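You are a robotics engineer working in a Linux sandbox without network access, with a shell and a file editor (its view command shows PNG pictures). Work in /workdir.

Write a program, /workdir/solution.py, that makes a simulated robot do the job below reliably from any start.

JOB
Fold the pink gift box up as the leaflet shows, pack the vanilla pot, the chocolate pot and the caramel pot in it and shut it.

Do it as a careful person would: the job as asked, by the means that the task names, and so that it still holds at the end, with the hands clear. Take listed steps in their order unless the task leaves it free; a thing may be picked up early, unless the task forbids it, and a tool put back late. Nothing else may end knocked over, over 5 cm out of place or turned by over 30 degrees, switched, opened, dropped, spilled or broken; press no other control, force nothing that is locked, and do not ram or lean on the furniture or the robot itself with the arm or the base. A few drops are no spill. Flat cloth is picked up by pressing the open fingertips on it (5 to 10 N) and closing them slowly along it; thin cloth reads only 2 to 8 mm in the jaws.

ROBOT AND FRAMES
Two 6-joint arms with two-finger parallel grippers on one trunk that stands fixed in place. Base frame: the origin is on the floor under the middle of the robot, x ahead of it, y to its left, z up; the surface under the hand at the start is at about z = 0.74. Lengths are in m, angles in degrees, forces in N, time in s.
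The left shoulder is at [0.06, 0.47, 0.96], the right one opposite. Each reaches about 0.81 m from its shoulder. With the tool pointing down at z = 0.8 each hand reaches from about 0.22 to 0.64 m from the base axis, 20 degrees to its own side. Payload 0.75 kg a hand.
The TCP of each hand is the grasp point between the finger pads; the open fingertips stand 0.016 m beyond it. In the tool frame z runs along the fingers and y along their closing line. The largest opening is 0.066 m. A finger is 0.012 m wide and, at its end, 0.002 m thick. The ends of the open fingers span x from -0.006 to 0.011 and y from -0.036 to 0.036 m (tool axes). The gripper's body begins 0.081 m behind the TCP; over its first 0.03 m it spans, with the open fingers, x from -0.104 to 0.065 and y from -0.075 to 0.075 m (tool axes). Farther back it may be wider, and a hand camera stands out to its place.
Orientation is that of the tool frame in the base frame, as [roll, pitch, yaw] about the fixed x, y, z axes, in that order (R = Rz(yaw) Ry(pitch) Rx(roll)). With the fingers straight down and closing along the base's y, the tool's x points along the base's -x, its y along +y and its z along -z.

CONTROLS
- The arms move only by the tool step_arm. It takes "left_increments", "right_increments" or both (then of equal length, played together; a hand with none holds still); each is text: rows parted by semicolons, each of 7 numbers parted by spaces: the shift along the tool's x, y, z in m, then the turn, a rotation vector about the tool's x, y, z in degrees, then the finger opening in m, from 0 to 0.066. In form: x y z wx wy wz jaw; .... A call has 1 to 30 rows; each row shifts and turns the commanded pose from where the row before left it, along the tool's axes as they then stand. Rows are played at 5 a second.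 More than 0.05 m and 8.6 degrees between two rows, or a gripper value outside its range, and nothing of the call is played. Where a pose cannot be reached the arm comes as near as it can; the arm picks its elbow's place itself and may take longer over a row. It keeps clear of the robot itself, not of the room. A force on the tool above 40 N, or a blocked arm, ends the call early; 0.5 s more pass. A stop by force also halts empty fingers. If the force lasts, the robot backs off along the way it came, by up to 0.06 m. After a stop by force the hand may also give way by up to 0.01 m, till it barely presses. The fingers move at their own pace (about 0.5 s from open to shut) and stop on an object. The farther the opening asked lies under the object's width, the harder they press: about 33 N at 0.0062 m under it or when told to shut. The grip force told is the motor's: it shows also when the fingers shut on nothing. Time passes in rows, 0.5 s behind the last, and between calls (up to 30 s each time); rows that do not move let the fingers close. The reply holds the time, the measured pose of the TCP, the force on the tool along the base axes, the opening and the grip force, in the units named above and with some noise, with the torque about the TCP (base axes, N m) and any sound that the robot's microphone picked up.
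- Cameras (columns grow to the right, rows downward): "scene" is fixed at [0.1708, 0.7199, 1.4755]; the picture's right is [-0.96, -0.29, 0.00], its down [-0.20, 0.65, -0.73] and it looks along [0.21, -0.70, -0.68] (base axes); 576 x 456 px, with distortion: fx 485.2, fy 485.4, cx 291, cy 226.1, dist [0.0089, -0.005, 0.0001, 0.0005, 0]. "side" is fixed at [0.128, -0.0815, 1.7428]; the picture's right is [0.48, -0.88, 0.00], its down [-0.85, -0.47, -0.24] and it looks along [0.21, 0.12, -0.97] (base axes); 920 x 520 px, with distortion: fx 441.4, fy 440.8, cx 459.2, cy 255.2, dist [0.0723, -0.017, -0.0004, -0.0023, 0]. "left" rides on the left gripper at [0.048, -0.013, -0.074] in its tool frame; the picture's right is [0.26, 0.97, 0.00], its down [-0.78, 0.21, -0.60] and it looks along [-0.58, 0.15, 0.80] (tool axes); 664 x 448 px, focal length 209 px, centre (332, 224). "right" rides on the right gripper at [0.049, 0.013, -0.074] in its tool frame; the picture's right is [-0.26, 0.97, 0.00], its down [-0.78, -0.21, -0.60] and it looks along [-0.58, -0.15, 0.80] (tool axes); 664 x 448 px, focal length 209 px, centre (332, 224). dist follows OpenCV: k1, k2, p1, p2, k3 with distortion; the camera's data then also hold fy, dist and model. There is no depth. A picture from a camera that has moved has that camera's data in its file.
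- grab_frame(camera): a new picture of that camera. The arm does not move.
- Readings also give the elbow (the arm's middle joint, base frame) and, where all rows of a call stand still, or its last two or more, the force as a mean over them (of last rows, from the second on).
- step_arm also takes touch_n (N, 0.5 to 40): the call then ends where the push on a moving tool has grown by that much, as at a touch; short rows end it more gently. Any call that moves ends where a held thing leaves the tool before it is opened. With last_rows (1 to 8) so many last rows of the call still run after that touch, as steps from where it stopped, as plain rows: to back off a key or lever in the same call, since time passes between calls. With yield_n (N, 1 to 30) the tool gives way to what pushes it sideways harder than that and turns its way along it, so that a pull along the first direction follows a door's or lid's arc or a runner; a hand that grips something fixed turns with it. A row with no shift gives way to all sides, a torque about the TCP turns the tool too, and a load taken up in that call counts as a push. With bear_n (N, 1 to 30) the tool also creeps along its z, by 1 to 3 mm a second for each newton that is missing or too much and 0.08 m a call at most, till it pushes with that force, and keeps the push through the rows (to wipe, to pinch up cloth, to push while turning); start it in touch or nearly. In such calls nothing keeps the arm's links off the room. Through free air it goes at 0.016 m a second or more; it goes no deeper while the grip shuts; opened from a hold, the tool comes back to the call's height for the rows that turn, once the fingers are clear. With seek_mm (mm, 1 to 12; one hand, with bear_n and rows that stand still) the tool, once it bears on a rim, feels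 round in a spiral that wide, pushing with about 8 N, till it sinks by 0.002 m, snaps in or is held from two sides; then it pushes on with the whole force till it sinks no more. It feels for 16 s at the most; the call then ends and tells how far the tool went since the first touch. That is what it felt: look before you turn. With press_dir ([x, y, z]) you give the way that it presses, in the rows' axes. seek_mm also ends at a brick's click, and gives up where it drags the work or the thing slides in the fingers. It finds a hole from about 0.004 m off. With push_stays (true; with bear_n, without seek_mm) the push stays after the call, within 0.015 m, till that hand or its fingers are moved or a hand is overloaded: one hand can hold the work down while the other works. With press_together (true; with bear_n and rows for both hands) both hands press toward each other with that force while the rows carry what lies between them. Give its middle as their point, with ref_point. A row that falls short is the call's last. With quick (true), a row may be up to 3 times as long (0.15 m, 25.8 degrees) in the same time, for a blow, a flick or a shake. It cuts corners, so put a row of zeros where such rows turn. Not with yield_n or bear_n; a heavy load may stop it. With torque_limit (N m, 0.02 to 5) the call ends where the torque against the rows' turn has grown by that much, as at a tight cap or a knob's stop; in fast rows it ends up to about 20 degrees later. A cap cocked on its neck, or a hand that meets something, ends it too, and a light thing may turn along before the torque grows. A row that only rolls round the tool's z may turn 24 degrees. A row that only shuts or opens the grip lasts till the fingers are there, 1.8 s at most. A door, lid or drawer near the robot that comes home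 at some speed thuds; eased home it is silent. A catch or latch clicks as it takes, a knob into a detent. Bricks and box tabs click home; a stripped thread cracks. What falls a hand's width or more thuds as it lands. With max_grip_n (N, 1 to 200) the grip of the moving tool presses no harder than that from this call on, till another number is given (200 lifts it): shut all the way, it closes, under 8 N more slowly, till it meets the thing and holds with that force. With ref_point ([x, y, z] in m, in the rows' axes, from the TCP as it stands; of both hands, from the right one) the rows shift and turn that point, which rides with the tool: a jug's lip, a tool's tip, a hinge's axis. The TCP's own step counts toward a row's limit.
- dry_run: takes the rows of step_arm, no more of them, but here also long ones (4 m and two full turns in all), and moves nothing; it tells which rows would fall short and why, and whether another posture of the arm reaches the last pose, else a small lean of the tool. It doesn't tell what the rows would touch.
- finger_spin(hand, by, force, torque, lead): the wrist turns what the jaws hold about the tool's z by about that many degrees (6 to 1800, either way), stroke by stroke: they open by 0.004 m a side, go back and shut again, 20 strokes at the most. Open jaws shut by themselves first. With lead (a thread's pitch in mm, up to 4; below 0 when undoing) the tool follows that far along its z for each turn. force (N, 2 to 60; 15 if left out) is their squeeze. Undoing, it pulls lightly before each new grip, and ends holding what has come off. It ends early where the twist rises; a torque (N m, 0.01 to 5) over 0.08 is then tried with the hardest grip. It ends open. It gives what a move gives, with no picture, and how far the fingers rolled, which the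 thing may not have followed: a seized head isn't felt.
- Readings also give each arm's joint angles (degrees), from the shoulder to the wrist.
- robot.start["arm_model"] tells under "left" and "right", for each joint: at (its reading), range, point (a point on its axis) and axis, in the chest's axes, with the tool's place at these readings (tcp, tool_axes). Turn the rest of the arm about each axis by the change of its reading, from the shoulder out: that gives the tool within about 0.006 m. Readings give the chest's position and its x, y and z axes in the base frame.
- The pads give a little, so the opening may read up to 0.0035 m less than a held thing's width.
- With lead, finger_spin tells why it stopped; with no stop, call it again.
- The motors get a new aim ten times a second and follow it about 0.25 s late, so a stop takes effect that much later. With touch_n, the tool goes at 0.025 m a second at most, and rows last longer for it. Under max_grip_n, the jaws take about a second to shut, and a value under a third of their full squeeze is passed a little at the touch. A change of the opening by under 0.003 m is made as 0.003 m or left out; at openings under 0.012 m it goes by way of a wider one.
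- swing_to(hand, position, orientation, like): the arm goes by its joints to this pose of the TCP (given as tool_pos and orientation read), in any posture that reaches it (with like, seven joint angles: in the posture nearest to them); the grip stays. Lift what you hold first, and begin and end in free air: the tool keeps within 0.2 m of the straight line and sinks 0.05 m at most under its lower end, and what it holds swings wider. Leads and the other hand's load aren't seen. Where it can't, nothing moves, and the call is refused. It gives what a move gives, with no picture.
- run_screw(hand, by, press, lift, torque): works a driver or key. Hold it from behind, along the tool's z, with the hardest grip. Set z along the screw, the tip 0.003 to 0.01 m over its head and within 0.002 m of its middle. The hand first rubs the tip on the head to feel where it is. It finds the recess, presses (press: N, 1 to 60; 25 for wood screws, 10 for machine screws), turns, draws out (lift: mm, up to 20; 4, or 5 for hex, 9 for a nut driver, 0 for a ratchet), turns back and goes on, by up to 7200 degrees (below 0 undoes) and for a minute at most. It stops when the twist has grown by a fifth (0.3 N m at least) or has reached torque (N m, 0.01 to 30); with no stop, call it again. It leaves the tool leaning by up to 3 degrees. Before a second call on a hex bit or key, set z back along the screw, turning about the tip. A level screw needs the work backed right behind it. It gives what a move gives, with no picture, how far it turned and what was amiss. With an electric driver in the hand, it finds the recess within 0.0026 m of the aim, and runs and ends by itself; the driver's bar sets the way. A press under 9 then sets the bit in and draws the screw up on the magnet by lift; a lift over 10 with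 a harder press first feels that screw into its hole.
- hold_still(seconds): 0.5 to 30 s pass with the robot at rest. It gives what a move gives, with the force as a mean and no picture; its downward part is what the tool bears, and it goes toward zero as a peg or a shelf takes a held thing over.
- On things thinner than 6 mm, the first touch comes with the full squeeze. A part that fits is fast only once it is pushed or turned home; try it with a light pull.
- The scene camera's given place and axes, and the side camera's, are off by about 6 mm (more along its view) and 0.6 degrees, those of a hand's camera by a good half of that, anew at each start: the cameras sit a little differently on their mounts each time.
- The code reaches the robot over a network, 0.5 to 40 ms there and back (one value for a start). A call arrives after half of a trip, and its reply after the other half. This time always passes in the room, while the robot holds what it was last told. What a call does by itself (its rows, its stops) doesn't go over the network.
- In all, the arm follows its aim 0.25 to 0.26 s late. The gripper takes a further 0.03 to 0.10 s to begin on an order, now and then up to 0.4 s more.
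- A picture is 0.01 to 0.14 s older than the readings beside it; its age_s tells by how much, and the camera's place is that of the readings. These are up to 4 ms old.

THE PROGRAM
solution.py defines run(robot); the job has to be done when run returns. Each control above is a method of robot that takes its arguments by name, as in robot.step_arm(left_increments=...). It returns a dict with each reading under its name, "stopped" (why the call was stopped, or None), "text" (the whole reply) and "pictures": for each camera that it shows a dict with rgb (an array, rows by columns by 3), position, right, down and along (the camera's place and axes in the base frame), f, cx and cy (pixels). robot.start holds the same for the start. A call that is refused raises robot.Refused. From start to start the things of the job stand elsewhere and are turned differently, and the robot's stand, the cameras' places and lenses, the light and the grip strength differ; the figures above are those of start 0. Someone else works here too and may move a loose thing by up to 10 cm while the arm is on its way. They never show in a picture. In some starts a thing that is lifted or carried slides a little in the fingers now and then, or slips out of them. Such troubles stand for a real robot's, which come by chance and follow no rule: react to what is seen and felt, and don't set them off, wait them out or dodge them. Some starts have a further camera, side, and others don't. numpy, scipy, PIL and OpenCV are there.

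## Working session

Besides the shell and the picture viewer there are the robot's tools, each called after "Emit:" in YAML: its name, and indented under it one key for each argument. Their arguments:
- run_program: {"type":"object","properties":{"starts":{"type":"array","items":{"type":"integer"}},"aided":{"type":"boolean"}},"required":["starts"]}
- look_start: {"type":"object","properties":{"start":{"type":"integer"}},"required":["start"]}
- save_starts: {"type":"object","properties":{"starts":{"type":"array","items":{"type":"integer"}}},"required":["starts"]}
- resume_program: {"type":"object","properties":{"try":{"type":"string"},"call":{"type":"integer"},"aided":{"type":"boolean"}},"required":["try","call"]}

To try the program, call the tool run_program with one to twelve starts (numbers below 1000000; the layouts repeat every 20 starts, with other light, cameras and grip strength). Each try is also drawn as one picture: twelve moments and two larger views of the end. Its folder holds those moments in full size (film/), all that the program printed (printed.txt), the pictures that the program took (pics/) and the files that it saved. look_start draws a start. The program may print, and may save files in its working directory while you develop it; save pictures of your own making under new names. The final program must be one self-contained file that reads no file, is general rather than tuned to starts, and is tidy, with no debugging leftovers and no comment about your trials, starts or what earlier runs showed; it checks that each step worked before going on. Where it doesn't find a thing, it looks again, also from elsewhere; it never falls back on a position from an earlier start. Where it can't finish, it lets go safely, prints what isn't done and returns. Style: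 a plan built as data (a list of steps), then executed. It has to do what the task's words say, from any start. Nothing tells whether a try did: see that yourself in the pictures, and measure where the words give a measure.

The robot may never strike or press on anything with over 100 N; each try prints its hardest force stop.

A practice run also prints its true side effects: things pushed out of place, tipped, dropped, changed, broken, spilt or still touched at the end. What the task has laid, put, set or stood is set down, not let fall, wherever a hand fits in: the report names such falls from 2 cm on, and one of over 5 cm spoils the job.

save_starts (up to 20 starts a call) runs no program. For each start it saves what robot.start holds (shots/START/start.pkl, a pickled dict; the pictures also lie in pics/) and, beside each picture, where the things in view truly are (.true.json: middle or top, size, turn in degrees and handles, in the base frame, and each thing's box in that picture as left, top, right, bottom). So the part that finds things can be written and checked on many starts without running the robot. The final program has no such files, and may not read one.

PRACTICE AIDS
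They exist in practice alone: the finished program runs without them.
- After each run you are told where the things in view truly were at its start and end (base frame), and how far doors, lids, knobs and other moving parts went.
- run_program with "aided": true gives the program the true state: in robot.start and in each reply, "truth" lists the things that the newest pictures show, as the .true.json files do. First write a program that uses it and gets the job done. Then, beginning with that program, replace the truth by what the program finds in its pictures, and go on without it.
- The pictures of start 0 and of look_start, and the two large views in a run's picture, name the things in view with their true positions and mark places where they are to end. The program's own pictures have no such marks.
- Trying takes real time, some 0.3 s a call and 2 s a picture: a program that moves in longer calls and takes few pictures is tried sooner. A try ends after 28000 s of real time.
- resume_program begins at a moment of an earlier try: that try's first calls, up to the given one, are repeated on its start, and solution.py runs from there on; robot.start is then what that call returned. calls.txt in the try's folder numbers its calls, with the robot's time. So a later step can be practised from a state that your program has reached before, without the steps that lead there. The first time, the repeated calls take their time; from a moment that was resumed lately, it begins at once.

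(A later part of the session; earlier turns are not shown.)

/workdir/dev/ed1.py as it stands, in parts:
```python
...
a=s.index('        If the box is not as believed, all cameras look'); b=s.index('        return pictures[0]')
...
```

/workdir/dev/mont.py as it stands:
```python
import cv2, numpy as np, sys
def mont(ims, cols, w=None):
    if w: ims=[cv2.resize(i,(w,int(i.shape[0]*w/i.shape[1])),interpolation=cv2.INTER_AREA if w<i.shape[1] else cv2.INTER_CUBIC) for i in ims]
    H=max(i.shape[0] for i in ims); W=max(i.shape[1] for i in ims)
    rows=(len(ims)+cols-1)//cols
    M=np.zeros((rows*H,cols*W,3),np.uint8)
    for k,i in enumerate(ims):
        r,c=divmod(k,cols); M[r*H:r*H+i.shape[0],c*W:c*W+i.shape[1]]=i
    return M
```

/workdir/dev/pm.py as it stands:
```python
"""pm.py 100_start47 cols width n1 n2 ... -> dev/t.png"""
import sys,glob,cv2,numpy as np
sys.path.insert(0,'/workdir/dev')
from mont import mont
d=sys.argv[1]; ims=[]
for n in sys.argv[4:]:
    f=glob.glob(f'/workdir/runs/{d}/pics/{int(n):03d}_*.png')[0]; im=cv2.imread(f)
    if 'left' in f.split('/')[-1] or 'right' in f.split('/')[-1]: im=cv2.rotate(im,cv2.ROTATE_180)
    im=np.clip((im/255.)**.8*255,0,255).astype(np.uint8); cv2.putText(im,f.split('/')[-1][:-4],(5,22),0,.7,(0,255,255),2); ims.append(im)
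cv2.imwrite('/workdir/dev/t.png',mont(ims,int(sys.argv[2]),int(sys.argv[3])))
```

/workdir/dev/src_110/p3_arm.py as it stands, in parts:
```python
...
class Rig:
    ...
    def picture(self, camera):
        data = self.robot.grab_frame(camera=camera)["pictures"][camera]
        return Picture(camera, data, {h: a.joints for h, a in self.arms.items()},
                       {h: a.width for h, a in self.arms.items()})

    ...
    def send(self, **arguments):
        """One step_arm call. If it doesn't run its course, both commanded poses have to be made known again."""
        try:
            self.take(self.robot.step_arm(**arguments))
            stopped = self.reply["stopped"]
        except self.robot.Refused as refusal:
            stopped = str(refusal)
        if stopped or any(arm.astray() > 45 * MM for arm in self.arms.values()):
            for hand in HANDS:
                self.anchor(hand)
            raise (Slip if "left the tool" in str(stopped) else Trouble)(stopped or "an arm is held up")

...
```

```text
truly, parts that move: pink gift box back wall turns from 90 (shut) to 0 (open) degrees: -0 at the start, -0.1 to 145.3 on the way, 91.3 at the end; pink gift box left back ear turns from 90 (shut) to 0 (open) degrees: 0 at the start, -10.1 to 148.2 on the way, 89.5 at the end; pink gift box left outer wall turns from 90 (shut) to 0 (open) degrees: -0 at the start, -0.5 to 90.5 on the way, 89.5 at the end; pink gift box front wall turns from 90 (shut) to 0 (open) degrees: 0 at the start, 0 to 148 on the way, 89.1 at the end; pink gift box lid turns from 90 (shut) to 0 (open) degrees: -0 at the start, -65.4 to 91 on the way, 91 at the end; pink gift box left wall top turns from 90 (shut) to 0 (open) degrees: -0 at the start, -2.2 to 96.4 on the way,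 94.7 at the end; pink gift box left front ear turns from 90 (shut) to 0 (open) degrees: -0 at the start, -24.6 to 149.5 on the way, 89.4 at the end; pink gift box left lid wing turns from 90 (shut) to 0 (open) degrees: 0 at the start, 0 to 115.4 on the way, 88.9 at the end
Done: find the blank
Done: find the pots
Done: slide the blank between the hands
  start the front wall: the flap has slipped out of the nip
Done: start the front wall
Done: raise the front wall
Done: start the left wing
Done: start the left end
  start the right end: the flap has slipped out of the nip
Done: start the right end
Done: lift the back wall
Done: raise the back wall
Done: fold in the left back ear
Done: fold in the left front ear
Done: fold in the right back ear
Done: fold in the right front ear
Done: stand the front wall upright
Done: raise the right end wall
Done: lock the right end wall
Done: raise the left end wall
Done: lock the left end wall
Done: slide the box to the pots
Done: pack the vanilla pot
Done: pack the chocolate pot
Done: pack the caramel pot
Done: fold the lid's wings
Done: fold the tuck flap
Done: put the wings inside the end walls
Done: put the tuck flap inside the front wall
Done: press the lid shut

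start 86: the program ran to its end; ended at 1094 s after 460 calls; force stops 0; side effects: none; picture: runs/110_start86/film.png
truly, at the start (base frame, m): pink gift box middle [0.35, 0.163, 0.741], turned -108.0 degrees; vanilla pot middle [0.341, -0.184, 0.771], turned -87.0 degrees; pink gift box inside top [0.354, 0.161, 0.742], turned -108.0 degrees; chocolate pot middle [0.428, -0.161, 0.771], turned -75.0 degrees; caramel pot middle [0.515, -0.138, 0.771], turned -63.0 degrees; pot board middle [0.428, -0.161, 0.745], turned -75.0 degrees; pink gift box front wall middle [0.275, 0.187, 0.741], turned to 0.0 degrees (shut 90.0, open 0.0); pink gift box back wall middle [0.425, 0.138, 0.741], turned to -0.0 degrees (shut 90.0, open 0.0); pink gift box right outer wall middle [0.308, 0.035, 0.741], turned to -0.0 degrees (shut 90.0, open 0.0); pink gift box right front ear middle [0.237, 0.068, 0.741], turned to -0.0 degrees (shut 90.0, open 0.0); pink gift box right back ear middle [0.384, 0.019, 0.741], turned to 0.0 degrees (shut 90.0, open 0.0); pink gift box right wall top middle [0.299, 0.007, 0.741], turned to -0.0 degrees (shut 90.0, open 0.0); pink gift box right inner wall middle [0.289, -0.022, 0.741], turned to -0.0 degrees (shut 90.0, open 0.0); pink gift box lid middle [0.499, 0.113, 0.741], turned to -0.0 degrees (shut 90.0, open 0.0); pink gift box left outer wall middle [0.392, 0.29, 0.741], turned to -0.0 degrees (shut 90.0, open 0.0); pink gift box left front ear middle [0.316, 0.306, 0.741], turned to -0.0 degrees (shut 90.0, open 0.0)
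truly, at the end (base frame, m): pink gift box middle [0.346, 0.06, 0.741], turned -91.0 degrees; vanilla pot middle [0.348, 0.122, 0.763], turned -85.0 degrees; pink gift box inside top [0.35, 0.06, 0.742], turned -91.0 degrees; chocolate pot middle [0.348, 0.063, 0.763], turned -73.0 degrees; caramel pot middle [0.347, 0.002, 0.763], turned -60.0 degrees; pink gift box right wall top middle [0.345, -0.043, 0.797], turned to 94.6 degrees (shut 90.0, open 0.0); pink gift box right outer wall middle [0.345, -0.046, 0.769], turned to 89.5 degrees (shut 90.0, open 0.0); pink gift box right lid wing middle [0.344, -0.037, 0.774], turned to 88.9 degrees (shut 90.0, open 0.0); pink gift box right inner wall middle [0.345, -0.04, 0.769], turned to 84.7 degrees (shut 90.0, open 0.0); pink gift box right back ear middle [0.373, -0.044, 0.767], turned to 89.5 degrees (shut 90.0, open 0.0); pot board middle [0.428, -0.161, 0.745], turned -75.0 degrees; pink gift box left wall top middle [0.347, 0.164, 0.797], turned to 88.5 degrees (shut 90.0, open 0.0); pink gift box lid middle [0.345, 0.06, 0.795], turned to 91.0 degrees (shut 90.0, open 0.0); pink gift box left outer wall middle [0.347, 0.166, 0.769], turned to 89.5 degrees (shut 90.0, open 0.0); pink gift box left front ear middle [0.317, 0.164, 0.768], turned to 89.4 degrees (shut 90.0, open 0.0); pink gift box front wall middle [0.294, 0.061, 0.769], turned to 89.1 degrees (shut 90.0, open 0.0)
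truly, parts that move: pink gift box front wall turns from 90 (shut) to 0 (open) degrees: 0 at the start, 0 to 148.7 on the way, 89.1 at the end; pink gift box back wall turns from 90 (shut) to 0 (open) degrees: -0 at the start, -0.1 to 146.5 on the way, 91.4 at the end; pink gift box right outer wall turns from 90 (shut) to 0 (open) degrees: -0 at the start, -0.1 to 90.5 on the way, 89.5 at the end; pink gift box right front ear turns from 90 (shut) to 0 (open) degrees: -0 at the start, -26.6 to 150.7 on the way, 89.4 at the end; pink gift box right back ear turns from 90 (shut) to 0 (open) degrees: 0 at the start, -1.3 to 149.8 on the way, 89.5 at the end; pink gift box right wall top turns from 90 (shut) to 0 (open) degrees: -0 at the start, -1.6 to 96.5 on the way, 94.6 at the end; pink gift box right inner wall turns from 90 (shut) to 0 (open) degrees: -0 at the start, -0 to 137.3 on the way, 84.7 at the end; pink gift box lid turns from 90 (shut) to 0 (open) degrees: -0 at the start, -72.2 to 91.1 on the way, 91 at the end
Done: find the blank
Done: find the pots
Done: slide the blank between the hands
  start the front wall: the flap has slipped out of the nip
Done: start the front wall
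Done: raise the front wall
Done: start the left wing
Done: start the left end
Done: start the right end
Done: lift the back wall
Done: raise the back wall
Done: fold in the left back ear
Done: fold in the left front ear
Done: fold in the right back ear
Done: fold in the right front ear
Done: stand the front wall upright
Done: raise the right end wall
Done: lock the right end wall
Done: raise the left end wall
Done: lock the left end wall
Done: slide the box to the pots
Done: pack the vanilla pot
Done: pack the chocolate pot
Done: pack the caramel pot
Done: fold the lid's wings
Done: fold the tuck flap
Done: put the wings inside the end walls
Done: put the tuck flap inside the front wall
Done: press the lid shut

start 93: the program ran to its end; ended at 1152 s after 498 calls; force stops 0; side effects: none; picture: runs/110_start93/film.png
truly, at the start (base frame, m): pink gift box middle [0.334, 0.161, 0.741], turned -109.0 degrees; vanilla pot middle [0.351, -0.203, 0.771], turned -89.0 degrees; pink gift box inside top [0.337, 0.16, 0.742], turned -109.0 degrees; chocolate pot middle [0.438, -0.182, 0.771], turned -77.0 degrees; caramel pot middle [0.526, -0.162, 0.771], turned -65.0 degrees; pink gift box back wall middle [0.408, 0.135, 0.741], turned to -0.0 degrees (shut 90.0, open 0.0); pink gift box right outer wall middle [0.289, 0.034, 0.741], turned to -0.0 degrees (shut 90.0, open 0.0); pink gift box front wall middle [0.259, 0.187, 0.741], turned to 0.0 degrees (shut 90.0, open 0.0); pink gift box right back ear middle [0.365, 0.017, 0.741], turned to 0.0 degrees (shut 90.0, open 0.0); pink gift box right front ear middle [0.219, 0.068, 0.741], turned to -0.0 degrees (shut 90.0, open 0.0); pink gift box right wall top middle [0.279, 0.006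, 0.741], turned to -0.0 degrees (shut 90.0, open 0.0); pink gift box lid middle [0.482, 0.109, 0.741], turned to -0.0 degrees (shut 90.0, open 0.0); pink gift box right inner wall middle [0.27, -0.022, 0.741], turned to -0.0 degrees (shut 90.0, open 0.0); pink gift box right lid wing middle [0.444, -0.003, 0.741], turned to 0.0 degrees (shut 90.0, open 0.0); pink gift box left outer wall middle [0.378, 0.287, 0.741], turned to -0.0 degrees (shut 90.0, open 0.0); pink gift box left back ear middle [0.448, 0.254, 0.741], turned to 0.0 degrees (shut 90.0, open 0.0)
truly, at the end (base frame, m): pink gift box middle [0.34, 0.065, 0.741], turned -89.0 degrees; vanilla pot middle [0.342, 0.126, 0.763], turned -86.0 degrees; chocolate pot middle [0.344, 0.068, 0.763], turned -73.0 degrees; caramel pot middle [0.343, 0.008, 0.763], turned -61.0 degrees; pink gift box right wall top middle [0.342, -0.039, 0.797], turned to 94.5 degrees (shut 90.0, open 0.0); pink gift box right front ear middle [0.313, -0.04, 0.768], turned to 89.4 degrees (shut 90.0, open 0.0); pink gift box right outer wall middle [0.342, -0.041, 0.769], turned to 89.5 degrees (shut 90.0, open 0.0); pink gift box right lid wing middle [0.342, -0.033, 0.774], turned to 88.9 degrees (shut 90.0, open 0.0); pink gift box right inner wall middle [0.342, -0.036, 0.769], turned to 84.8 degrees (shut 90.0, open 0.0); pink gift box right back ear middle [0.371, -0.038, 0.767], turned to 89.5 degrees (shut 90.0, open 0.0); pot board middle [0.438, -0.182, 0.745], turned -77.0 degrees; pink gift box left wall top middle [0.338, 0.168, 0.797], turned to 89.0 degrees (shut 90.0, open 0.0); pink gift box lid middle [0.34, 0.065, 0.795], turned to 91.0 degrees (shut 90.0, open 0.0); pink gift box left outer wall middle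 [0.338, 0.171, 0.769], turned to 89.5 degrees (shut 90.0, open 0.0); pink gift box left front ear middle [0.309, 0.168, 0.768], turned to 89.4 degrees (shut 90.0, open 0.0); pink gift box left inner wall middle [0.338, 0.166, 0.77], turned to 90.3 degrees (shut 90.0, open 0.0)
truly, parts that move: pink gift box back wall turns from 90 (shut) to 0 (open) degrees: -0 at the start, -0.1 to 145.3 on the way, 91.4 at the end; pink gift box right outer wall turns from 90 (shut) to 0 (open) degrees: -0 at the start, -0.2 to 90.5 on the way, 89.5 at the end; pink gift box front wall turns from 90 (shut) to 0 (open) degrees: 0 at the start, 0 to 148.8 on the way, 89.1 at the end; pink gift box right back ear turns from 90 (shut) to 0 (open) degrees: 0 at the start, -10 to 152.1 on the way, 89.5 at the end; pink gift box right front ear turns from 90 (shut) to 0 (open) degrees: -0 at the start, -26.7 to 148.7 on the way, 89.4 at the end; pink gift box right wall top turns from 90 (shut) to 0 (open) degrees: -0 at the start, -1.8 to 96.5 on the way, 94.5 at the end; pink gift box lid turns from 90 (shut) to 0 (open) degrees: -0 at the start, -70.7 to 91.2 on the way, 91 at the end; pink gift box right inner wall turns from 90 (shut) to 0 (open) degrees: -0 at the start, -0 to 137.3 on the way, 84.8 at the end
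Done: find the blank
Done: find the pots
Done: slide the blank between the hands
  start the front wall: the flap has slipped out of the nip
  start the front wall: the flap has slipped out of the nip
Done: start the front wall
Done: raise the front wall
Done: start the left wing
Done: start the left end
Done: start the right end
Done: lift the back wall
Done: raise the back wall
Done: fold in the left back ear
Done: fold in the left front ear
Done: fold in the right back ear
Done: fold in the right front ear
Done: stand the front wall upright
Done: raise the right end wall
Done: lock the right end wall
Done: raise the left end wall
Done: lock the left end wall
Done: slide the box to the pots
Done: pack the vanilla pot
Done: pack the chocolate pot
Done: pack the caramel pot
Done: fold the lid's wings
Done: fold the tuck flap
Done: put the wings inside the end walls
Done: put the tuck flap inside the front wall
Done: press the lid shut

start 94: the program ran to its end; ended at 1175 s after 489 calls; force stops 0; side effects: none; picture: runs/110_start94/film.png
truly, at the start (base frame, m): pink gift box middle [0.329, 0.191, 0.741], turned -113.0 degrees; vanilla pot middle [0.308, -0.147, 0.771], turned -122.0 degrees; pink gift box inside top [0.333, 0.19, 0.742], turned -113.0 degrees; chocolate pot middle [0.392, -0.178, 0.771], turned -110.0 degrees; caramel pot middle [0.477, -0.209, 0.771], turned -98.0 degrees; pink gift box back wall middle [0.402, 0.16, 0.741], turned to -0.0 degrees (shut 90.0, open 0.0); pink gift box lid middle [0.473, 0.129, 0.741], turned to -0.0 degrees (shut 90.0, open 0.0); pink gift box right back ear middle [0.351, 0.045, 0.741], turned to 0.0 degrees (shut 90.0, open 0.0); pink gift box right lid wing middle [0.428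, 0.02, 0.741], turned to 0.0 degrees (shut 90.0, open 0.0); pot board middle [0.392, -0.178, 0.745], turned -110.0 degrees; pink gift box right outer wall middle [0.276, 0.068, 0.741], turned to -0.0 degrees (shut 90.0, open 0.0); pink gift box left back ear middle [0.45, 0.276, 0.741], turned to 0.0 degrees (shut 90.0, open 0.0); pink gift box tuck flap middle [0.542, 0.1, 0.741], turned to -0.0 degrees (shut 90.0, open 0.0); pink gift box front wall middle [0.257, 0.222, 0.741], turned to 0.0 degrees (shut 90.0, open 0.0); pink gift box left lid wing middle [0.521, 0.238, 0.741], turned to 0.0 degrees (shut 90.0, open 0.0); pink gift box right wall top middle [0.264, 0.04, 0.741], turned to -0.0 degrees (shut 90.0, open 0.0)
truly, at the end (base frame, m): pink gift box middle [0.349, 0.07, 0.741], turned -89.0 degrees; vanilla pot middle [0.352, 0.131, 0.763], turned -120.0 degrees; chocolate pot middle [0.352, 0.071, 0.763], turned -108.0 degrees; caramel pot middle [0.353, 0.01, 0.763], turned -97.0 degrees; pink gift box right wall top middle [0.351, -0.034, 0.797], turned to 94.0 degrees (shut 90.0, open 0.0); pink gift box right outer wall middle [0.351, -0.036, 0.769], turned to 89.5 degrees (shut 90.0, open 0.0); pot board middle [0.392, -0.178, 0.745], turned -110.0 degrees; pink gift box right lid wing middle [0.351, -0.028, 0.774], turned to 88.9 degrees (shut 90.0, open 0.0); pink gift box right inner wall middle [0.351, -0.031, 0.769], turned to 85.3 degrees (shut 90.0, open 0.0); pink gift box left wall top middle [0.346, 0.174, 0.797], turned to 94.4 degrees (shut 90.0, open 0.0); pink gift box left outer wall middle [0.346, 0.176, 0.769], turned to 89.5 degrees (shut 90.0, open 0.0); pink gift box left front ear middle [0.317, 0.173, 0.768], turned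 to 89.4 degrees (shut 90.0, open 0.0); pink gift box lid middle [0.349, 0.07, 0.795], turned to 91.0 degrees (shut 90.0, open 0.0); pink gift box left lid wing middle [0.346, 0.168, 0.774], turned to 88.9 degrees (shut 90.0, open 0.0); pink gift box left inner wall middle [0.346, 0.171, 0.769], turned to 84.9 degrees (shut 90.0, open 0.0); pink gift box left back ear middle [0.375, 0.174, 0.767], turned to 89.5 degrees (shut 90.0, open 0.0)
truly, parts that move: pink gift box back wall turns from 90 (shut) to 0 (open) degrees: -0 at the start, -0.1 to 145.8 on the way, 91.3 at the end; pink gift box lid turns from 90 (shut) to 0 (open) degrees: -0 at the start, -71.3 to 91 on the way, 91 at the end; pink gift box right back ear turns from 90 (shut) to 0 (open) degrees: 0 at the start, -1.2 to 149.2 on the way, 89.5 at the end; pink gift box right lid wing turns from 90 (shut) to 0 (open) degrees: 0 at the start, -1.1 to 113.9 on the way, 88.9 at the end; pink gift box right outer wall turns from 90 (shut) to 0 (open) degrees: -0 at the start, -0.2 to 90.5 on the way, 89.5 at the end; pink gift box left back ear turns from 90 (shut) to 0 (open) degrees: 0 at the start, -11 to 146.5 on the way, 89.5 at the end; pink gift box tuck flap turns from 90 (shut) to 0 (open) degrees: -0 at the start, -0 to 116.3 on the way, 88.5 at the end; pink gift box front wall turns from 90 (shut) to 0 (open) degrees: 0 at the start, 0 to 148.6 on the way, 89.1 at the end
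Done: find the blank
Done: find the pots
Done: slide the blank between the hands
Done: start the front wall
Done: raise the front wall
  start the left wing: the flap has slipped out of the nip
Done: start the left wing
Done: start the left end
Done: start the right end
Done: lift the back wall
  raise the back wall: the left hand missed the card
  raise the back wall: the left hand missed the card
Done: raise the back wall
Done: fold in the left back ear
Done: fold in the left front ear
Done: fold in the right back ear
Done: fold in the right front ear
Done: stand the front wall upright
Done: raise the right end wall
Done: lock the right end wall
Done: raise the left end wall
Done: lock the left end wall
Done: slide the box to the pots
Done: pack the vanilla pot
Done: pack the chocolate pot
Done: pack the caramel pot
Done: fold the lid's wings
Done: fold the tuck flap
Done: put the wings inside the end walls
Done: put the tuck flap inside the front wall
Done: press the lid shut

start 95: the program ran to its end; ended at 1110 s after 474 calls; force stops 0; side effects: none; picture: runs/110_start95/film.png
truly, at the start (base frame, m): pink gift box middle [0.317, 0.161, 0.741], turned -86.0 degrees; vanilla pot middle [0.325, -0.169, 0.771], turned -106.0 degrees; pink gift box inside top [0.321, 0.161, 0.742], turned -86.0 degrees; chocolate pot middle [0.414, -0.175, 0.771], turned -94.0 degrees; caramel pot middle [0.504, -0.181, 0.771], turned -82.0 degrees; pink gift box right inner wall middle [0.33, -0.033, 0.741], turned to -0.0 degrees (shut 90.0, open 0.0); pot board middle [0.414, -0.175, 0.745], turned -94.0 degrees; pink gift box right wall top middle [0.328, -0.003, 0.741], turned to -0.0 degrees (shut 90.0, open 0.0); pink gift box right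 outer wall middle [0.326, 0.027, 0.741], turned to -0.0 degrees (shut 90.0, open 0.0); pink gift box right front ear middle [0.248, 0.03, 0.741], turned to -0.0 degrees (shut 90.0, open 0.0); pink gift box right back ear middle [0.402, 0.04, 0.741], turned to 0.0 degrees (shut 90.0, open 0.0); pink gift box front wall middle [0.239, 0.156, 0.741], turned to 0.0 degrees (shut 90.0, open 0.0); pink gift box back wall middle [0.396, 0.166, 0.741], turned to -0.0 degrees (shut 90.0, open 0.0); pink gift box right lid wing middle [0.483, 0.053, 0.741], turned to 0.0 degrees (shut 90.0, open 0.0); pink gift box left outer wall middle [0.308, 0.294, 0.741], turned to -0.0 degrees (shut 90.0, open 0.0); pink gift box left front ear middle [0.232, 0.281, 0.741], turned to -0.0 degrees (shut 90.0, open 0.0)
truly, at the end (base frame, m): pink gift box middle [0.34, 0.071, 0.741], turned -91.0 degrees; pink gift box inside top [0.344, 0.071, 0.742], turned -91.0 degrees; chocolate pot middle [0.344, 0.071, 0.763], turned -93.0 degrees; caramel pot middle [0.34, 0.012, 0.763], turned -93.0 degrees; pink gift box right wall top middle [0.338, -0.033, 0.797], turned to 93.8 degrees (shut 90.0, open 0.0); pink gift box right outer wall middle [0.338, -0.035, 0.769], turned to 89.5 degrees (shut 90.0, open 0.0); pink gift box right lid wing middle [0.338, -0.027, 0.774], turned to 88.9 degrees (shut 90.0, open 0.0); pink gift box right front ear middle [0.309, -0.032, 0.768], turned to 89.4 degrees (shut 90.0, open 0.0); pink gift box right inner wall middle [0.338, -0.03, 0.769], turned to 85.5 degrees (shut 90.0, open 0.0); pink gift box right back ear middle [0.366, -0.033, 0.767], turned to 89.5 degrees (shut 90.0, open 0.0); pot board middle [0.415, -0.175, 0.745], turned -94.0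 degrees; pink gift box left wall top middle [0.343, 0.175, 0.797], turned to 94.3 degrees (shut 90.0, open 0.0); pink gift box lid middle [0.34, 0.071, 0.795], turned to 91.1 degrees (shut 90.0, open 0.0); pink gift box left outer wall middle [0.343, 0.177, 0.769], turned to 89.5 degrees (shut 90.0, open 0.0); pink gift box left front ear middle [0.313, 0.175, 0.768], turned to 89.4 degrees (shut 90.0, open 0.0); pink gift box left lid wing middle [0.342, 0.169, 0.774], turned to 88.9 degrees (shut 90.0, open 0.0)
truly, parts that move: pink gift box right inner wall turns from 90 (shut) to 0 (open) degrees: -0 at the start, -0.1 to 139.3 on the way, 85.5 at the end; pink gift box right wall top turns from 90 (shut) to 0 (open) degrees: -0 at the start, -1.6 to 97.2 on the way, 93.8 at the end; pink gift box right outer wall turns from 90 (shut) to 0 (open) degrees: -0 at the start, -0.2 to 90.5 on the way, 89.5 at the end; pink gift box right front ear turns from 90 (shut) to 0 (open) degrees: -0 at the start, -28.4 to 149.2 on the way, 89.4 at the end; pink gift box right back ear turns from 90 (shut) to 0 (open) degrees: 0 at the start, -1.3 to 153.5 on the way, 89.5 at the end; pink gift box front wall turns from 90 (shut) to 0 (open) degrees: 0 at the start, 0 to 150.5 on the way, 89.1 at the end; pink gift box back wall turns from 90 (shut) to 0 (open) degrees: -0 at the start, -0.1 to 146.3 on the way, 91.3 at the end; pink gift box right lid wing turns from 90 (shut) to 0 (open) degrees: 0 at the start, -1.3 to 115 on the way, 88.9 at the end
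Done: find the blank
Done: find the pots
Done: slide the blank between the hands
  start the front wall: the flap has slipped out of the nip
Done: start the front wall
Done: raise the front wall
Done: start the left wing
Done: start the left end
Done: start the right end
Done: lift the back wall
Done: raise the back wall
Done: fold in the left back ear
Done: fold in the left front ear
Done: fold in the right back ear
Done: fold in the right front ear
Done: stand the front wall upright
Done: raise the right end wall
Done: lock the right end wall
Done: raise the left end wall
Done: lock the left end wall
Done: slide the box to the pots
Done: pack the vanilla pot
Done: pack the chocolate pot
Done: pack the caramel pot
Done: fold the lid's wings
Done: fold the tuck flap
Done: put the wings inside the end walls
Done: put the tuck flap inside the front wall
Done: press the lid shut

start 107: the program ran to its end; ended at 1023 s after 439 calls; force stops 0; side effects: none; picture: runs/110_start107/film.png
truly, at the start (base frame, m): pink gift box middle [0.346, 0.188, 0.741], turned -103.0 degrees; vanilla pot middle [0.355, -0.174, 0.771], turned -106.0 degrees; pink gift box inside top [0.35, 0.187, 0.742], turned -103.0 degrees; chocolate pot middle [0.445, -0.18, 0.771], turned -94.0 degrees; caramel pot middle [0.535, -0.186, 0.771], turned -82.0 degrees; pink gift box right inner wall middle [0.303, -0.002, 0.741], turned to -0.0 degrees (shut 90.0, open 0.0); pink gift box back wall middle [0.423, 0.17, 0.741], turned to -0.0 degrees (shut 90.0, open 0.0); pink gift box front wall middle [0.269, 0.205, 0.741], turned to 0.0 degrees (shut 90.0, open 0.0); pot board middle [0.445, -0.18, 0.745], turned -94.0 degrees; pink gift box right wall top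 middle [0.31, 0.027, 0.741], turned to -0.0 degrees (shut 90.0, open 0.0); pink gift box left outer wall middle [0.376, 0.318, 0.741], turned to -0.0 degrees (shut 90.0, open 0.0); pink gift box left back ear middle [0.449, 0.293, 0.741], turned to 0.0 degrees (shut 90.0, open 0.0); pink gift box right outer wall middle [0.317, 0.057, 0.741], turned to -0.0 degrees (shut 90.0, open 0.0); pink gift box left front ear middle [0.298, 0.327, 0.741], turned to -0.0 degrees (shut 90.0, open 0.0); pink gift box right back ear middle [0.394, 0.048, 0.741], turned to 0.0 degrees (shut 90.0, open 0.0); pink gift box lid middle [0.499, 0.153, 0.741], turned to -0.0 degrees (shut 90.0, open 0.0)
truly, at the end (base frame, m): pink gift box middle [0.331, 0.072, 0.741], turned -92.0 degrees; vanilla pot middle [0.333, 0.126, 0.763], turned -104.0 degrees; pink gift box inside top [0.335, 0.072, 0.742], turned -92.0 degrees; chocolate pot middle [0.33, 0.071, 0.763], turned -92.0 degrees; caramel pot middle [0.33, 0.013, 0.763], turned -80.0 degrees; pink gift box right wall top middle [0.328, -0.032, 0.797], turned to 94.2 degrees (shut 90.0, open 0.0); pink gift box right outer wall middle [0.328, -0.034, 0.769], turned to 89.5 degrees (shut 90.0, open 0.0); pink gift box right lid wing middle [0.328, -0.026, 0.774], turned to 88.9 degrees (shut 90.0, open 0.0); pink gift box right front ear middle [0.299, -0.031, 0.768], turned to 89.4 degrees (shut 90.0, open 0.0); pink gift box right inner wall middle [0.328, -0.029, 0.769], turned to 85.0 degrees (shut 90.0, open 0.0); pink gift box right back ear middle [0.356, -0.032, 0.767], turned to 89.5 degrees (shut 90.0, open 0.0); pot board middle [0.445, -0.18, 0.745], turned -94.0 degrees; pink gift box left wall top middle [0.334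, 0.176, 0.797], turned to 94.7 degrees (shut 90.0, open 0.0); pink gift box left outer wall middle [0.334, 0.178, 0.769], turned to 89.5 degrees (shut 90.0, open 0.0); pink gift box left front ear middle [0.305, 0.176, 0.768], turned to 89.4 degrees (shut 90.0, open 0.0); pink gift box left lid wing middle [0.333, 0.17, 0.774], turned to 88.9 degrees (shut 90.0, open 0.0)
truly, parts that move: pink gift box right inner wall turns from 90 (shut) to 0 (open) degrees: -0 at the start, -0 to 137.9 on the way, 85 at the end; pink gift box back wall turns from 90 (shut) to 0 (open) degrees: -0 at the start, -0.1 to 143.2 on the way, 91.3 at the end; pink gift box front wall turns from 90 (shut) to 0 (open) degrees: 0 at the start, 0 to 146.7 on the way, 89.1 at the end; pink gift box right wall top turns from 90 (shut) to 0 (open) degrees: -0 at the start, -0.3 to 96.6 on the way, 94.2 at the end; pink gift box left outer wall turns from 90 (shut) to 0 (open) degrees: -0 at the start, -0.2 to 90.5 on the way, 89.5 at the end; pink gift box left back ear turns from 90 (shut) to 0 (open) degrees: 0 at the start, -6.4 to 143.7 on the way, 89.5 at the end; pink gift box right outer wall turns from 90 (shut) to 0 (open) degrees: -0 at the start, -0.3 to 90.5 on the way, 89.5 at the end; pink gift box left front ear turns from 90 (shut) to 0 (open) degrees: -0 at the start, -20.8 to 147.9 on the way, 89.4 at the end
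Done: find the blank
Done: find the pots
Done: slide the blank between the hands
Done: start the front wall
Done: raise the front wall
Done: start the left wing
Done: start the left end
Done: start the right end
Done: lift the back wall
Done: raise the back wall
Done: fold in the left back ear
Done: fold in the left front ear
Done: fold in the right back ear
Done: fold in the right front ear
Done: stand the front wall upright
Done: raise the right end wall
Done: lock the right end wall
Done: raise the left end wall
Done: lock the left end wall
Done: slide the box to the pots
Done: pack the vanilla pot
Done: pack the chocolate pot
Done: pack the caramel pot
Done: fold the lid's wings
Done: fold the tuck flap
Done: put the wings inside the end walls
Done: put the tuck flap inside the front wall
Done: press the lid shut
```

```bash
cd /workdir; python3 - <<'E'
import cv2,sys,glob
sys.path.insert(0,'/workdir/dev')
from mont import mont
ims=[]
for s in (79,80,81,82,83,84,85,86,93,94,95,107):
    f=sorted(glob.glob(f'/workdir/runs/110_start{s}/pics/*_right.png'))[-1]; im=cv2.rotate(cv2.imread(f),cv2.ROTATE_180)
    im=cv2.resize(im[200:448,0:330],None,fx=1.3,fy=1.3,interpolation=cv2.INTER_CUBIC); cv2.putText(im,str(s),(5,25),0,.9,(0,255,255),2); ims.append(im)
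cv2.imwrite('/tmp/m.png',mont(ims,4))
E
for s in 79 95; do ls runs/110_start$s/pics | grep png | tail -52 | sed 's/.png//' | tr '\n' ' '; echo; done
```

```text
287_left 294_right 306_right 307_scene 323_left 324_right 325_scene 334_right 335_scene 337_right 343_left 354_left 355_scene 369_left 370_right 371_scene 380_left 381_scene 385_right 387_right 394_left 395_right 396_scene 398_right 400_right 408_right 417_right 419_right 421_right 427_right 435_right 438_right 440_right 447_right 455_right 457_left 459_right 473_left 474_right 477_left 487_left 488_scene 490_left 494_right 501_right 502_scene 504_right 519_right 520_scene 527_left 528_right 529_scene 
261_right 262_scene 267_left 277_left 278_scene 280_left 287_right 300_right 301_scene 315_left 316_right 317_scene 330_right 331_scene 333_right 339_left 350_left 351_scene 366_left 367_right 380_left 381_scene 385_right 387_right 394_right 403_right 405_right 407_right 414_right 422_right 425_right 427_right 429_right 436_right 444_right 446_left 448_right 462_left 463_right 466_left 476_left 477_scene 479_left 483_right 490_right 491_scene 493_right 508_right 509_scene 516_left 517_right 518_scene 
```

View /tmp/m.png

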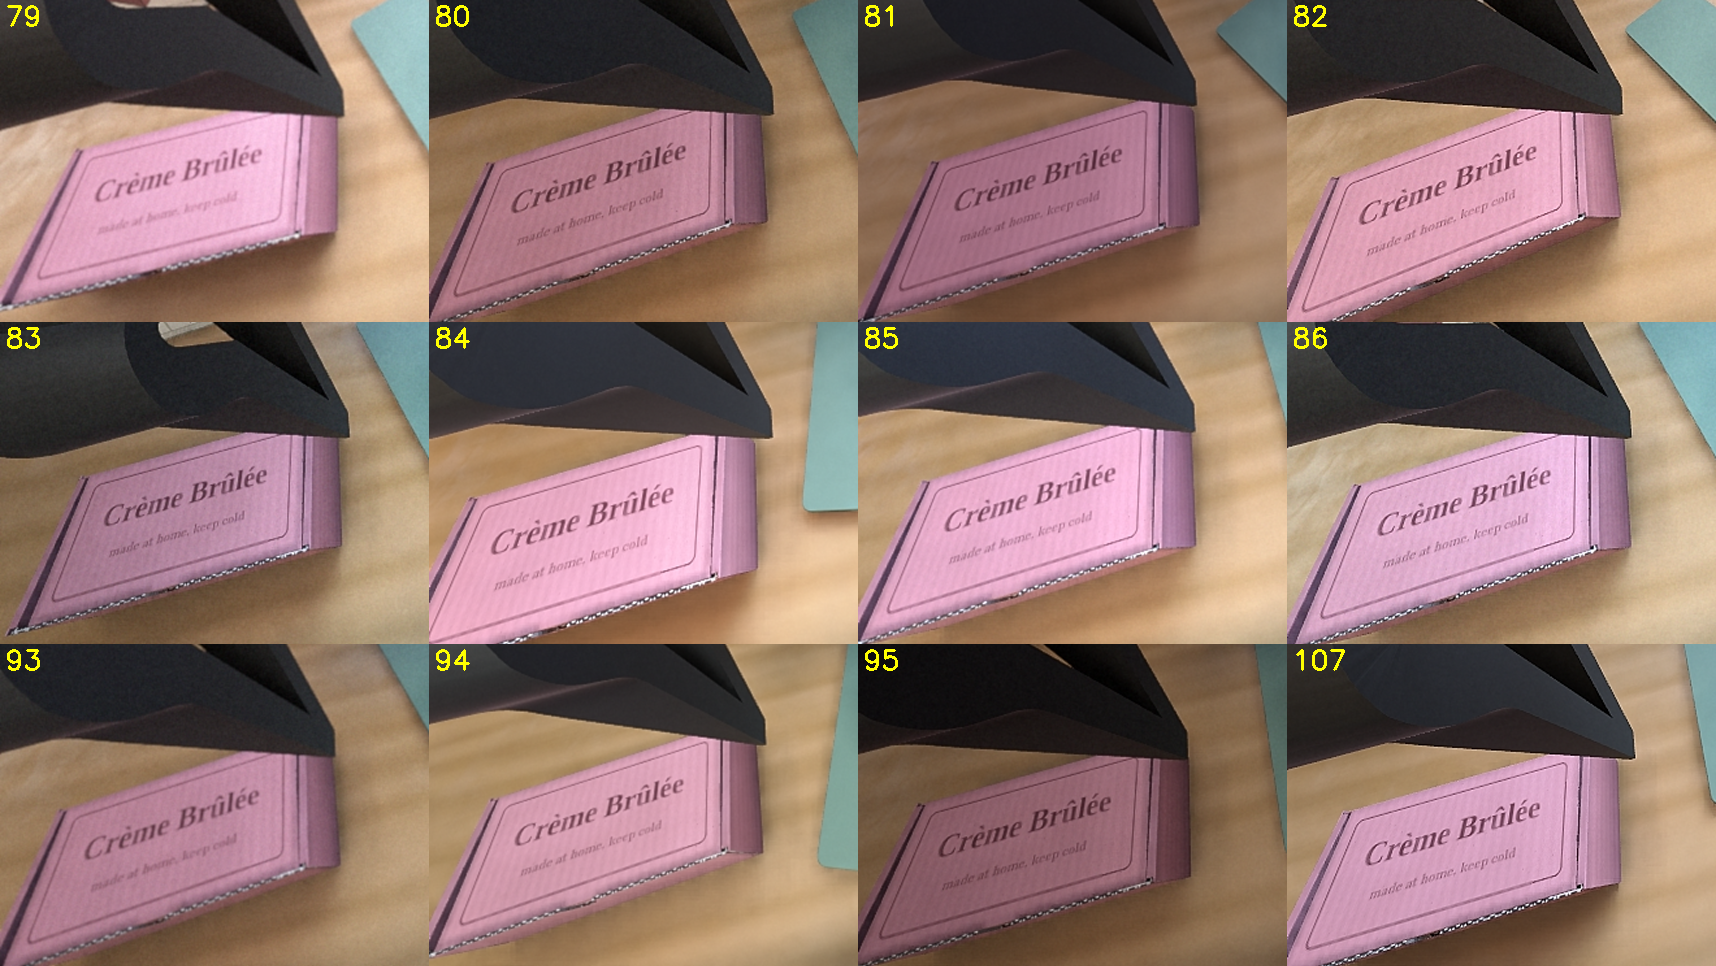

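```bash
cd /workdir; python3 dev/pm.py 110_start79 3 520 385 387 395 398 400 408; cp dev/t.png /tmp/a.png; python3 dev/pm.py 110_start95 3 520 425 427 444; python3 -c "
import cv2,numpy as np
cv2.imwrite('/tmp/m.png',np.vstack([cv2.imread('/tmp/a.png'),cv2.imread('/workdir/dev/t.png')]))"; sed -n '/^def sight_pots/,/^def other_pots/p' src/p7_pots.py | head -40; sed -n '/^def hover_over/,$p' src/p7_pots.py; awk '$1>=336 && $1<=366' runs/110_start79/calls.txt | sed 's/ s / /; s/step_arm/s/; s/grab_frame/G/' | tr '\n' '|'
```

```text
def sight_pots(job, name, reach=0.13):
    """Look around a pot. Each keeps a cap that is still at its place, and this one gets the nearest left.
    Gives the pots that were seen."""
    pots, seen = job.tracker.pots, set()
    places = [cap.place for cap in caps_around(job, job.look(RIGHT), pots[name], reach)]
    for within, names in ((20 * MM, BERTHS), (2 * reach, [name]), (120 * MM, BERTHS)):
        for pot in names:
            gaps = [norm(place - pots[pot]) for place in places]
            if pot not in seen and min(gaps, default=np.inf) < within:
                pots[pot] = places.pop(int(np.argmin(gaps)))
                seen.add(pot)
    return seen


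# ---------------------------------------------------------------- a pot that has fallen
# A guess at a pot is its middle (m), then the heading and the rise (degrees) of its axis from foot to cap.

def pot_axis(guess):
    heading, rise = guess[..., 3], guess[..., 4]
    return np.stack([cos(heading) * cos(rise), sin(heading) * cos(rise), sin(rise)], -1)


def in_box_frame(job, guess):
    return box_point(job, guess[:3]), pot_axis(guess) @ job.tracker.desk()[:3, :3]


def on_pots(view, guesses, points):
    """Pixels of points on guessed pots. The points (mm) go across the axis, off it toward the eye,
    along it toward the cap, and along it toward the eye."""
    (picture, eye), middle, axis = view, guesses[:, :3], pot_axis(guesses)
    sight = eye[:3, 3] - middle
    along = (sight * axis).sum(1, keepdims=True)
    near = unit(sight - along * axis)
    axes = np.stack([np.cross(axis, near), near, axis, np.sign(along) * axis], 1)
    return picture.project(eye, middle[:, None] + np.multiply(points, MM) @ axes)[0]


def outline_fit(views, guesses, blur):
    """For each guess, how well the pictures' edges run along its silhouette."""
    def outline(step):
def hover_over(job, name):
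    """Hover over a pot till two looks agree on its place. If it isn't there, look from higher up, then everywhere."""
    pots, height = job.tracker.pots, 70
    for _ in range(10):
        job.travel(RIGHT, best_grasp(job, name).moved(w=height).opened(66))
        before = pots[name]
        if name in sight_pots(job, name, 0.06 + height * MM):
            if height == 40 and norm((pots[name] - before)[:2]) < 3 * MM:
                return
            height = 40
        elif height < 140:
            height += 50
        else:
            guess, height = seek_pot(job, name), 70
            pots[name] = guess[:3] + POT_HEIGHT / 2 * W
            if guess[4] == 0:
                stand_up(job, name, guess)
    raise Trouble(f"the {name} pot is not in sight")


def grip_pot(job, name, grasp):
    job.engaged[RIGHT] = "pot"
    job.glide(RIGHT, grasp.moved(w=25))
    job.settle(RIGHT, grasp, step=10)
    if job.here(RIGHT).point[2] > grasp.point[2] + 4:
        raise Trouble(f"the fingers don't get down beside the {name} pot")
    job.go(RIGHT, *[grasp.opened(jaw) for jaw in (58, 30, 30, 30, 30, 30)], max_grip_n=25)
    if not 44 < job.width(RIGHT) < 52:
        raise Trouble(f"the {name} pot is not between the fingers")


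def carry_pot(job, name, way, cap):
    """Take a gripped pot along a way, see how far it has slid in the fingers, and lower it till it stands."""
    tracker, down = job.tracker, pot_aim(cap, way[-1].axes)
    job.go(RIGHT, job.here(RIGHT).moved(w=8), way[0], step=12)
    job.glide(RIGHT, *way[1:])
    tracker.pots[name] = held = apply(tracker.desk(), (job.here(RIGHT).point + cap - down.point) * MM)
    picture = job.look(RIGHT)
    if job.width(RIGHT) < 44:
        raise Slip(f"the {name} pot has left the fingers")
    found = [(seen.score, slid) for slid in range(0, 16, 3)
             for seen in tracker.caps_in(picture, held - slid * MM * W, 4 * MM, 0.4)]
    down = down.moved(w=max(max(found, default=(0, 0))[1] - 2, 0))
    job.settle(RIGHT, down.moved(w=52))
    job.feel_way(RIGHT, down.moved(w=32), step=8)
    job.glide(RIGHT, down.moved(w=10))
    job.go(RIGHT, down, down.moved(w=-2).pushing(3), step=3)
    tracker.pots[name] = apply(tracker.desk(), cap * MM)
    here = job.here(RIGHT)
    job.go(RIGHT, *[here.opened(56)] * 4)
    job.go(RIGHT, here.moved(w=30), here.moved(w=85), step=12)
    job.engaged[RIGHT] = None


def move_pot(job, name):
    """Take a pot in over the right end wall to its place, clear of its neighbour; put it back if that fails."""
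    pots, (u, lean) = job.tracker.pots, BERTHS[name]
    neighbours = [place[0] for pot, place in job.packed.items() if BERTHS[pot][0] < u]
    cap = np.array([min(max([u] + [other + 58 for other in neighbours]), u + 8), 1, (CARD + POT_HEIGHT) / MM])
    origin, above = box_point(job, pots[name]), pot_aim(cap, tool_axes(90, lean)).moved(w=70)
    entry = [] if in_box(job, pots[name]) else [above.moved(u=max(origin[0], 190) - cap[0])]
    grasp = pot_aim(origin, job.here(RIGHT).axes)
    grip_pot(job, name, grasp)
    way = [grasp.moved(w=above.point[2] - grasp.point[2]), *entry, above]
    try:
        carry_pot(job, name, way, cap)
    except Trouble:
        if job.width(RIGHT) < 44:
            pots[name] = np.r_[job.tip(RIGHT)[:2, 3], ON_BOARD]
        elif job.width(RIGHT) < 52:
            here = job.here(RIGHT)
            carry_pot(job, name, [here.moved(w=above.point[2] - here.point[2]), *entry, way[0]], origin)
        raise


def in_berth(job, name):
    u, v, _ = box_point(job, job.tracker.pots[name])
    return abs(u - BERTHS[name][0]) < 12 and -11 < v < 27


def pack_pot(job, name):
    """Pack a pot. It and those before it must be seen standing in their places, out of the way of the lid's flaps."""
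    wanted = list(BERTHS)[:list(BERTHS).index(name) + 1]
    job.park(LEFT)
    for pot in wanted:
        if pot not in job.packed:
            hover_over(job, pot)
            if not in_berth(job, pot):
                move_pot(job, pot)
            seen = sight_pots(job, pot)
            job.packed = {other: box_point(job, job.tracker.pots[other])
                          for other in {*job.packed} | ({pot} & seen) if in_berth(job, other)}
    if len(job.packed) < len(wanted):
        raise Trouble("a pot is not seen standing in its place")
336 803.0 s|337 803.7 s|338 806.0 s|339 806.0 G|340 806.0 G|341 811.1 s|342 816.9 s|343 824.0 s|344 824.0 G|345 831.7 s|346 831.8 G|347 833.2 s|348 834.7 s|349 835.4 swing_to|350 836.1 swing_to|351 838.2 s|352 842.8 s|353 842.8 G|354 842.9 G|355 843.0 G|356 857.2 s|357 857.2 G|358 868.3 s|359 868.3 G|360 869.8 s|361 871.0 s|362 871.9 s|363 874.0 s|364 875.8 s|365 882.7 s|366 883.9 s|
```

View /tmp/m.png

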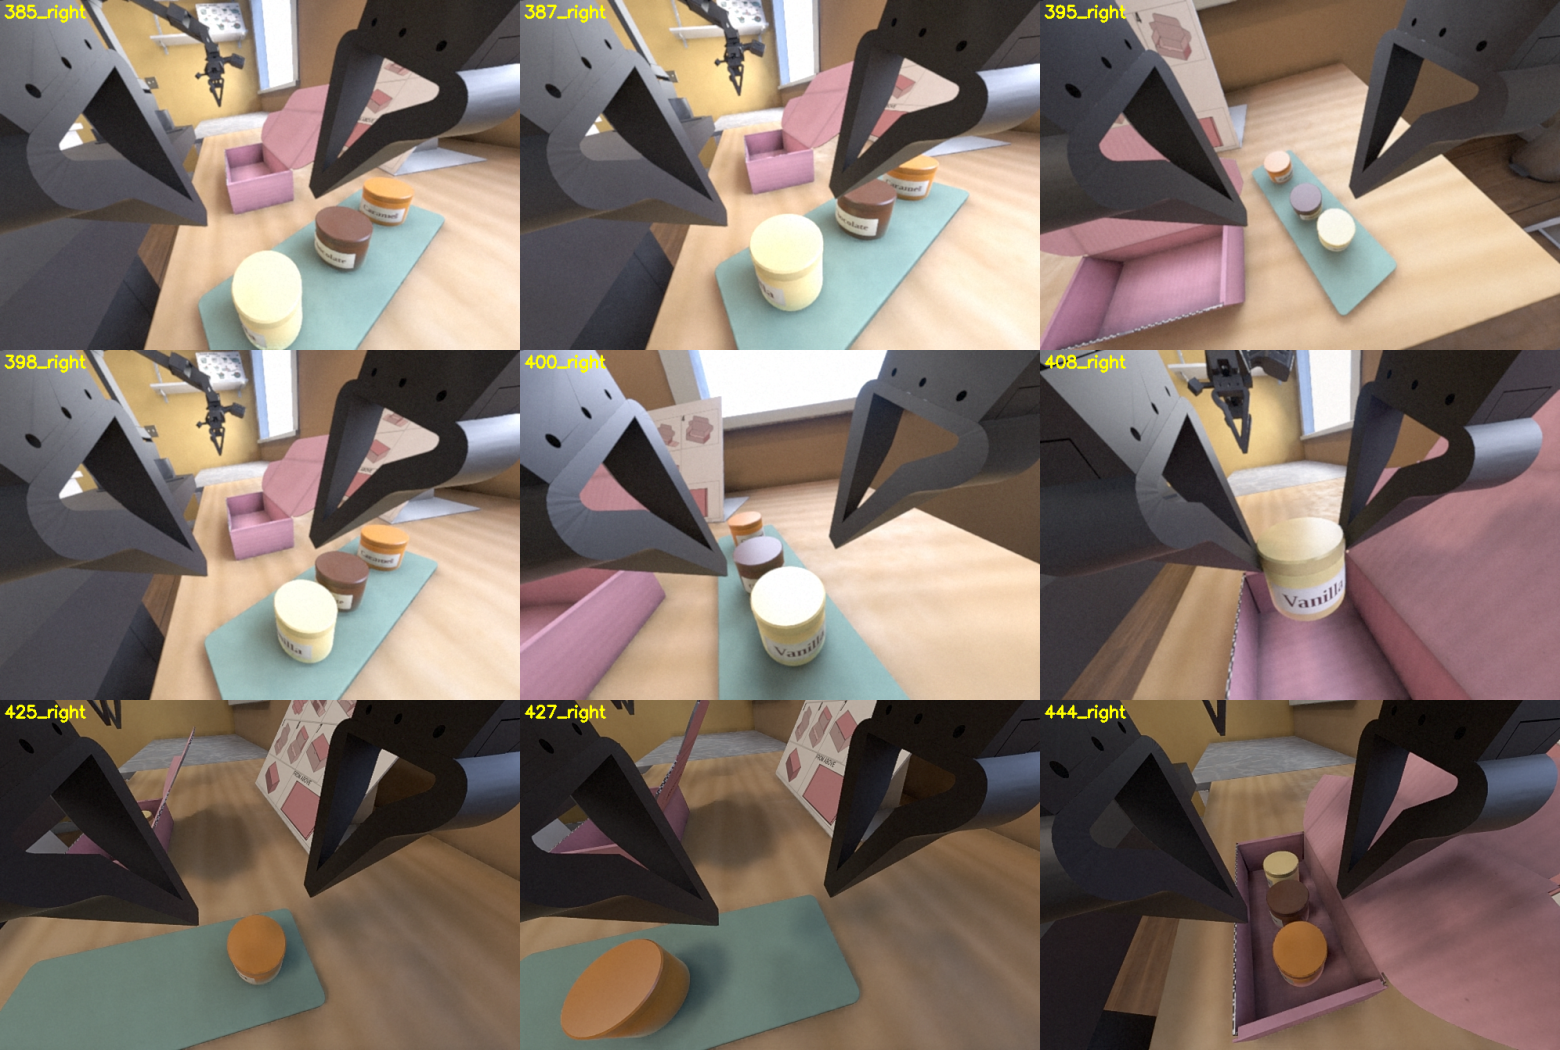

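```bash
cd /workdir; python3 - <<'E'
import glob,re
calls=[l.split() for l in open('runs/110_start94/calls.txt')]
pics=sorted(glob.glob('runs/110_start94/pics/*.png'))
g=[c for c in calls if c[3]=='grab_frame']
p=[x.split('/')[-1][:-4] for x in pics if not x.split('/')[-1].startswith('000')]
print(len(g),len(p))
print(' '.join(f'{b}@{a[0]}/{a[1]}' for a,b in zip(g,p) if 230<float(a[1])<560))
E
```

```text
109 109
128_left@104/235.7 141_left@115/266.2 142_scene@116/266.2 150_left@123/289.5 159_left@131/312.8 160_scene@132/312.9 162_left@134/323.0 172_left@142/350.9 173_right@143/351.0 174_scene@144/351.1 180_left@149/377.5 189_left@157/404.1 190_right@158/404.1 191_scene@159/404.2 197_left@164/431.9 210_left@176/480.4 211_scene@177/480.5 216_left@182/500.6 228_left@193/524.3 229_scene@194/524.3 231_left@196/530.2 232_right@197/530.5 233_scene@198/530.6 244_left@209/556.2 245_scene@210/556.3
```

```bash
cd /workdir; python3 dev/pm.py 110_start94 3 520 159 160 162 172 174 180 189 191 197; sed -n 132,178p runs/110_start94/calls.txt | sed 's/ s / /; s/step_arm/s/; s/grab_frame/G/' | tr '\n' '|'; grep -h "crease_back:1[67]" runs/105_*/out.txt | grep -v look | grep -E "j[0-4]\.[0-9]/[1-9]" | awk '{print $2,$4,$5,$6}' | grep -v " 75,\|^crease_back:17[0-3]" | sort | awk 'NR%2' | head -30 | tr '\n' ';'
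```

```text
132 312.9 G|133 323.0 s|134 323.0 G|135 324.9 s|136 325.6 s|137 327.7 s|138 329.9 s|139 338.4 s|140 341.0 s|141 350.9 s|142 350.9 G|143 351.0 G|144 351.1 G|145 366.1 s|146 367.4 s|147 369.2 s|148 377.4 s|149 377.5 G|150 379.4 s|151 380.2 s|152 382.6 s|153 384.8 s|154 391.9 s|155 394.5 s|156 404.0 s|157 404.1 G|158 404.1 G|159 404.2 G|160 420.1 s|161 421.5 s|162 423.3 s|163 431.9 s|164 431.9 G|165 433.8 s|166 434.5 s|167 441.4 s|168 448.2 s|169 451.1 s|170 459.9 s|171 462.2 s|172 470.7 hold_still|173 476.4 s|174 478.8 s|175 480.4 s|176 480.4 G|177 480.5 G|178 494.4 s|crease_back:178 -84,103,56 e-0.8,0.7,1.8 j1.1/16;crease_back:178 -84,104,55 e-0.8,0.2,-0.7 j0.8/30;crease_back:178 -84,105,54 e-0.4,0.6,-0.1 j1.0/24;crease_back:178 -84,105,54 e-0.8,-0.2,1.1 j0.9/33;crease_back:178 -84,105,54 e0.0,0.8,3.0 j0.9/30;crease_back:178 -84,106,53 e-0.6,-0.1,0.8 j0.8/33;crease_back:179 -84,25,63 e-0.1,-6.8,-2.1 j1.3/15;crease_back:179 -84,25,63 e-0.5,-9.3,-4.6 j0.8/30;crease_back:179 -84,25,63 e-0.9,-6.0,-2.0 j1.0/25;crease_back:179 -84,25,63 e-1.1,-6.2,-2.4 j1.3/20;crease_back:179 -84,25,63 e-1.5,-7.5,-2.2 j0.8/30;crease_back:179 -84,25,63 e-1.9,-9.4,-2.8 j0.8/33;
```

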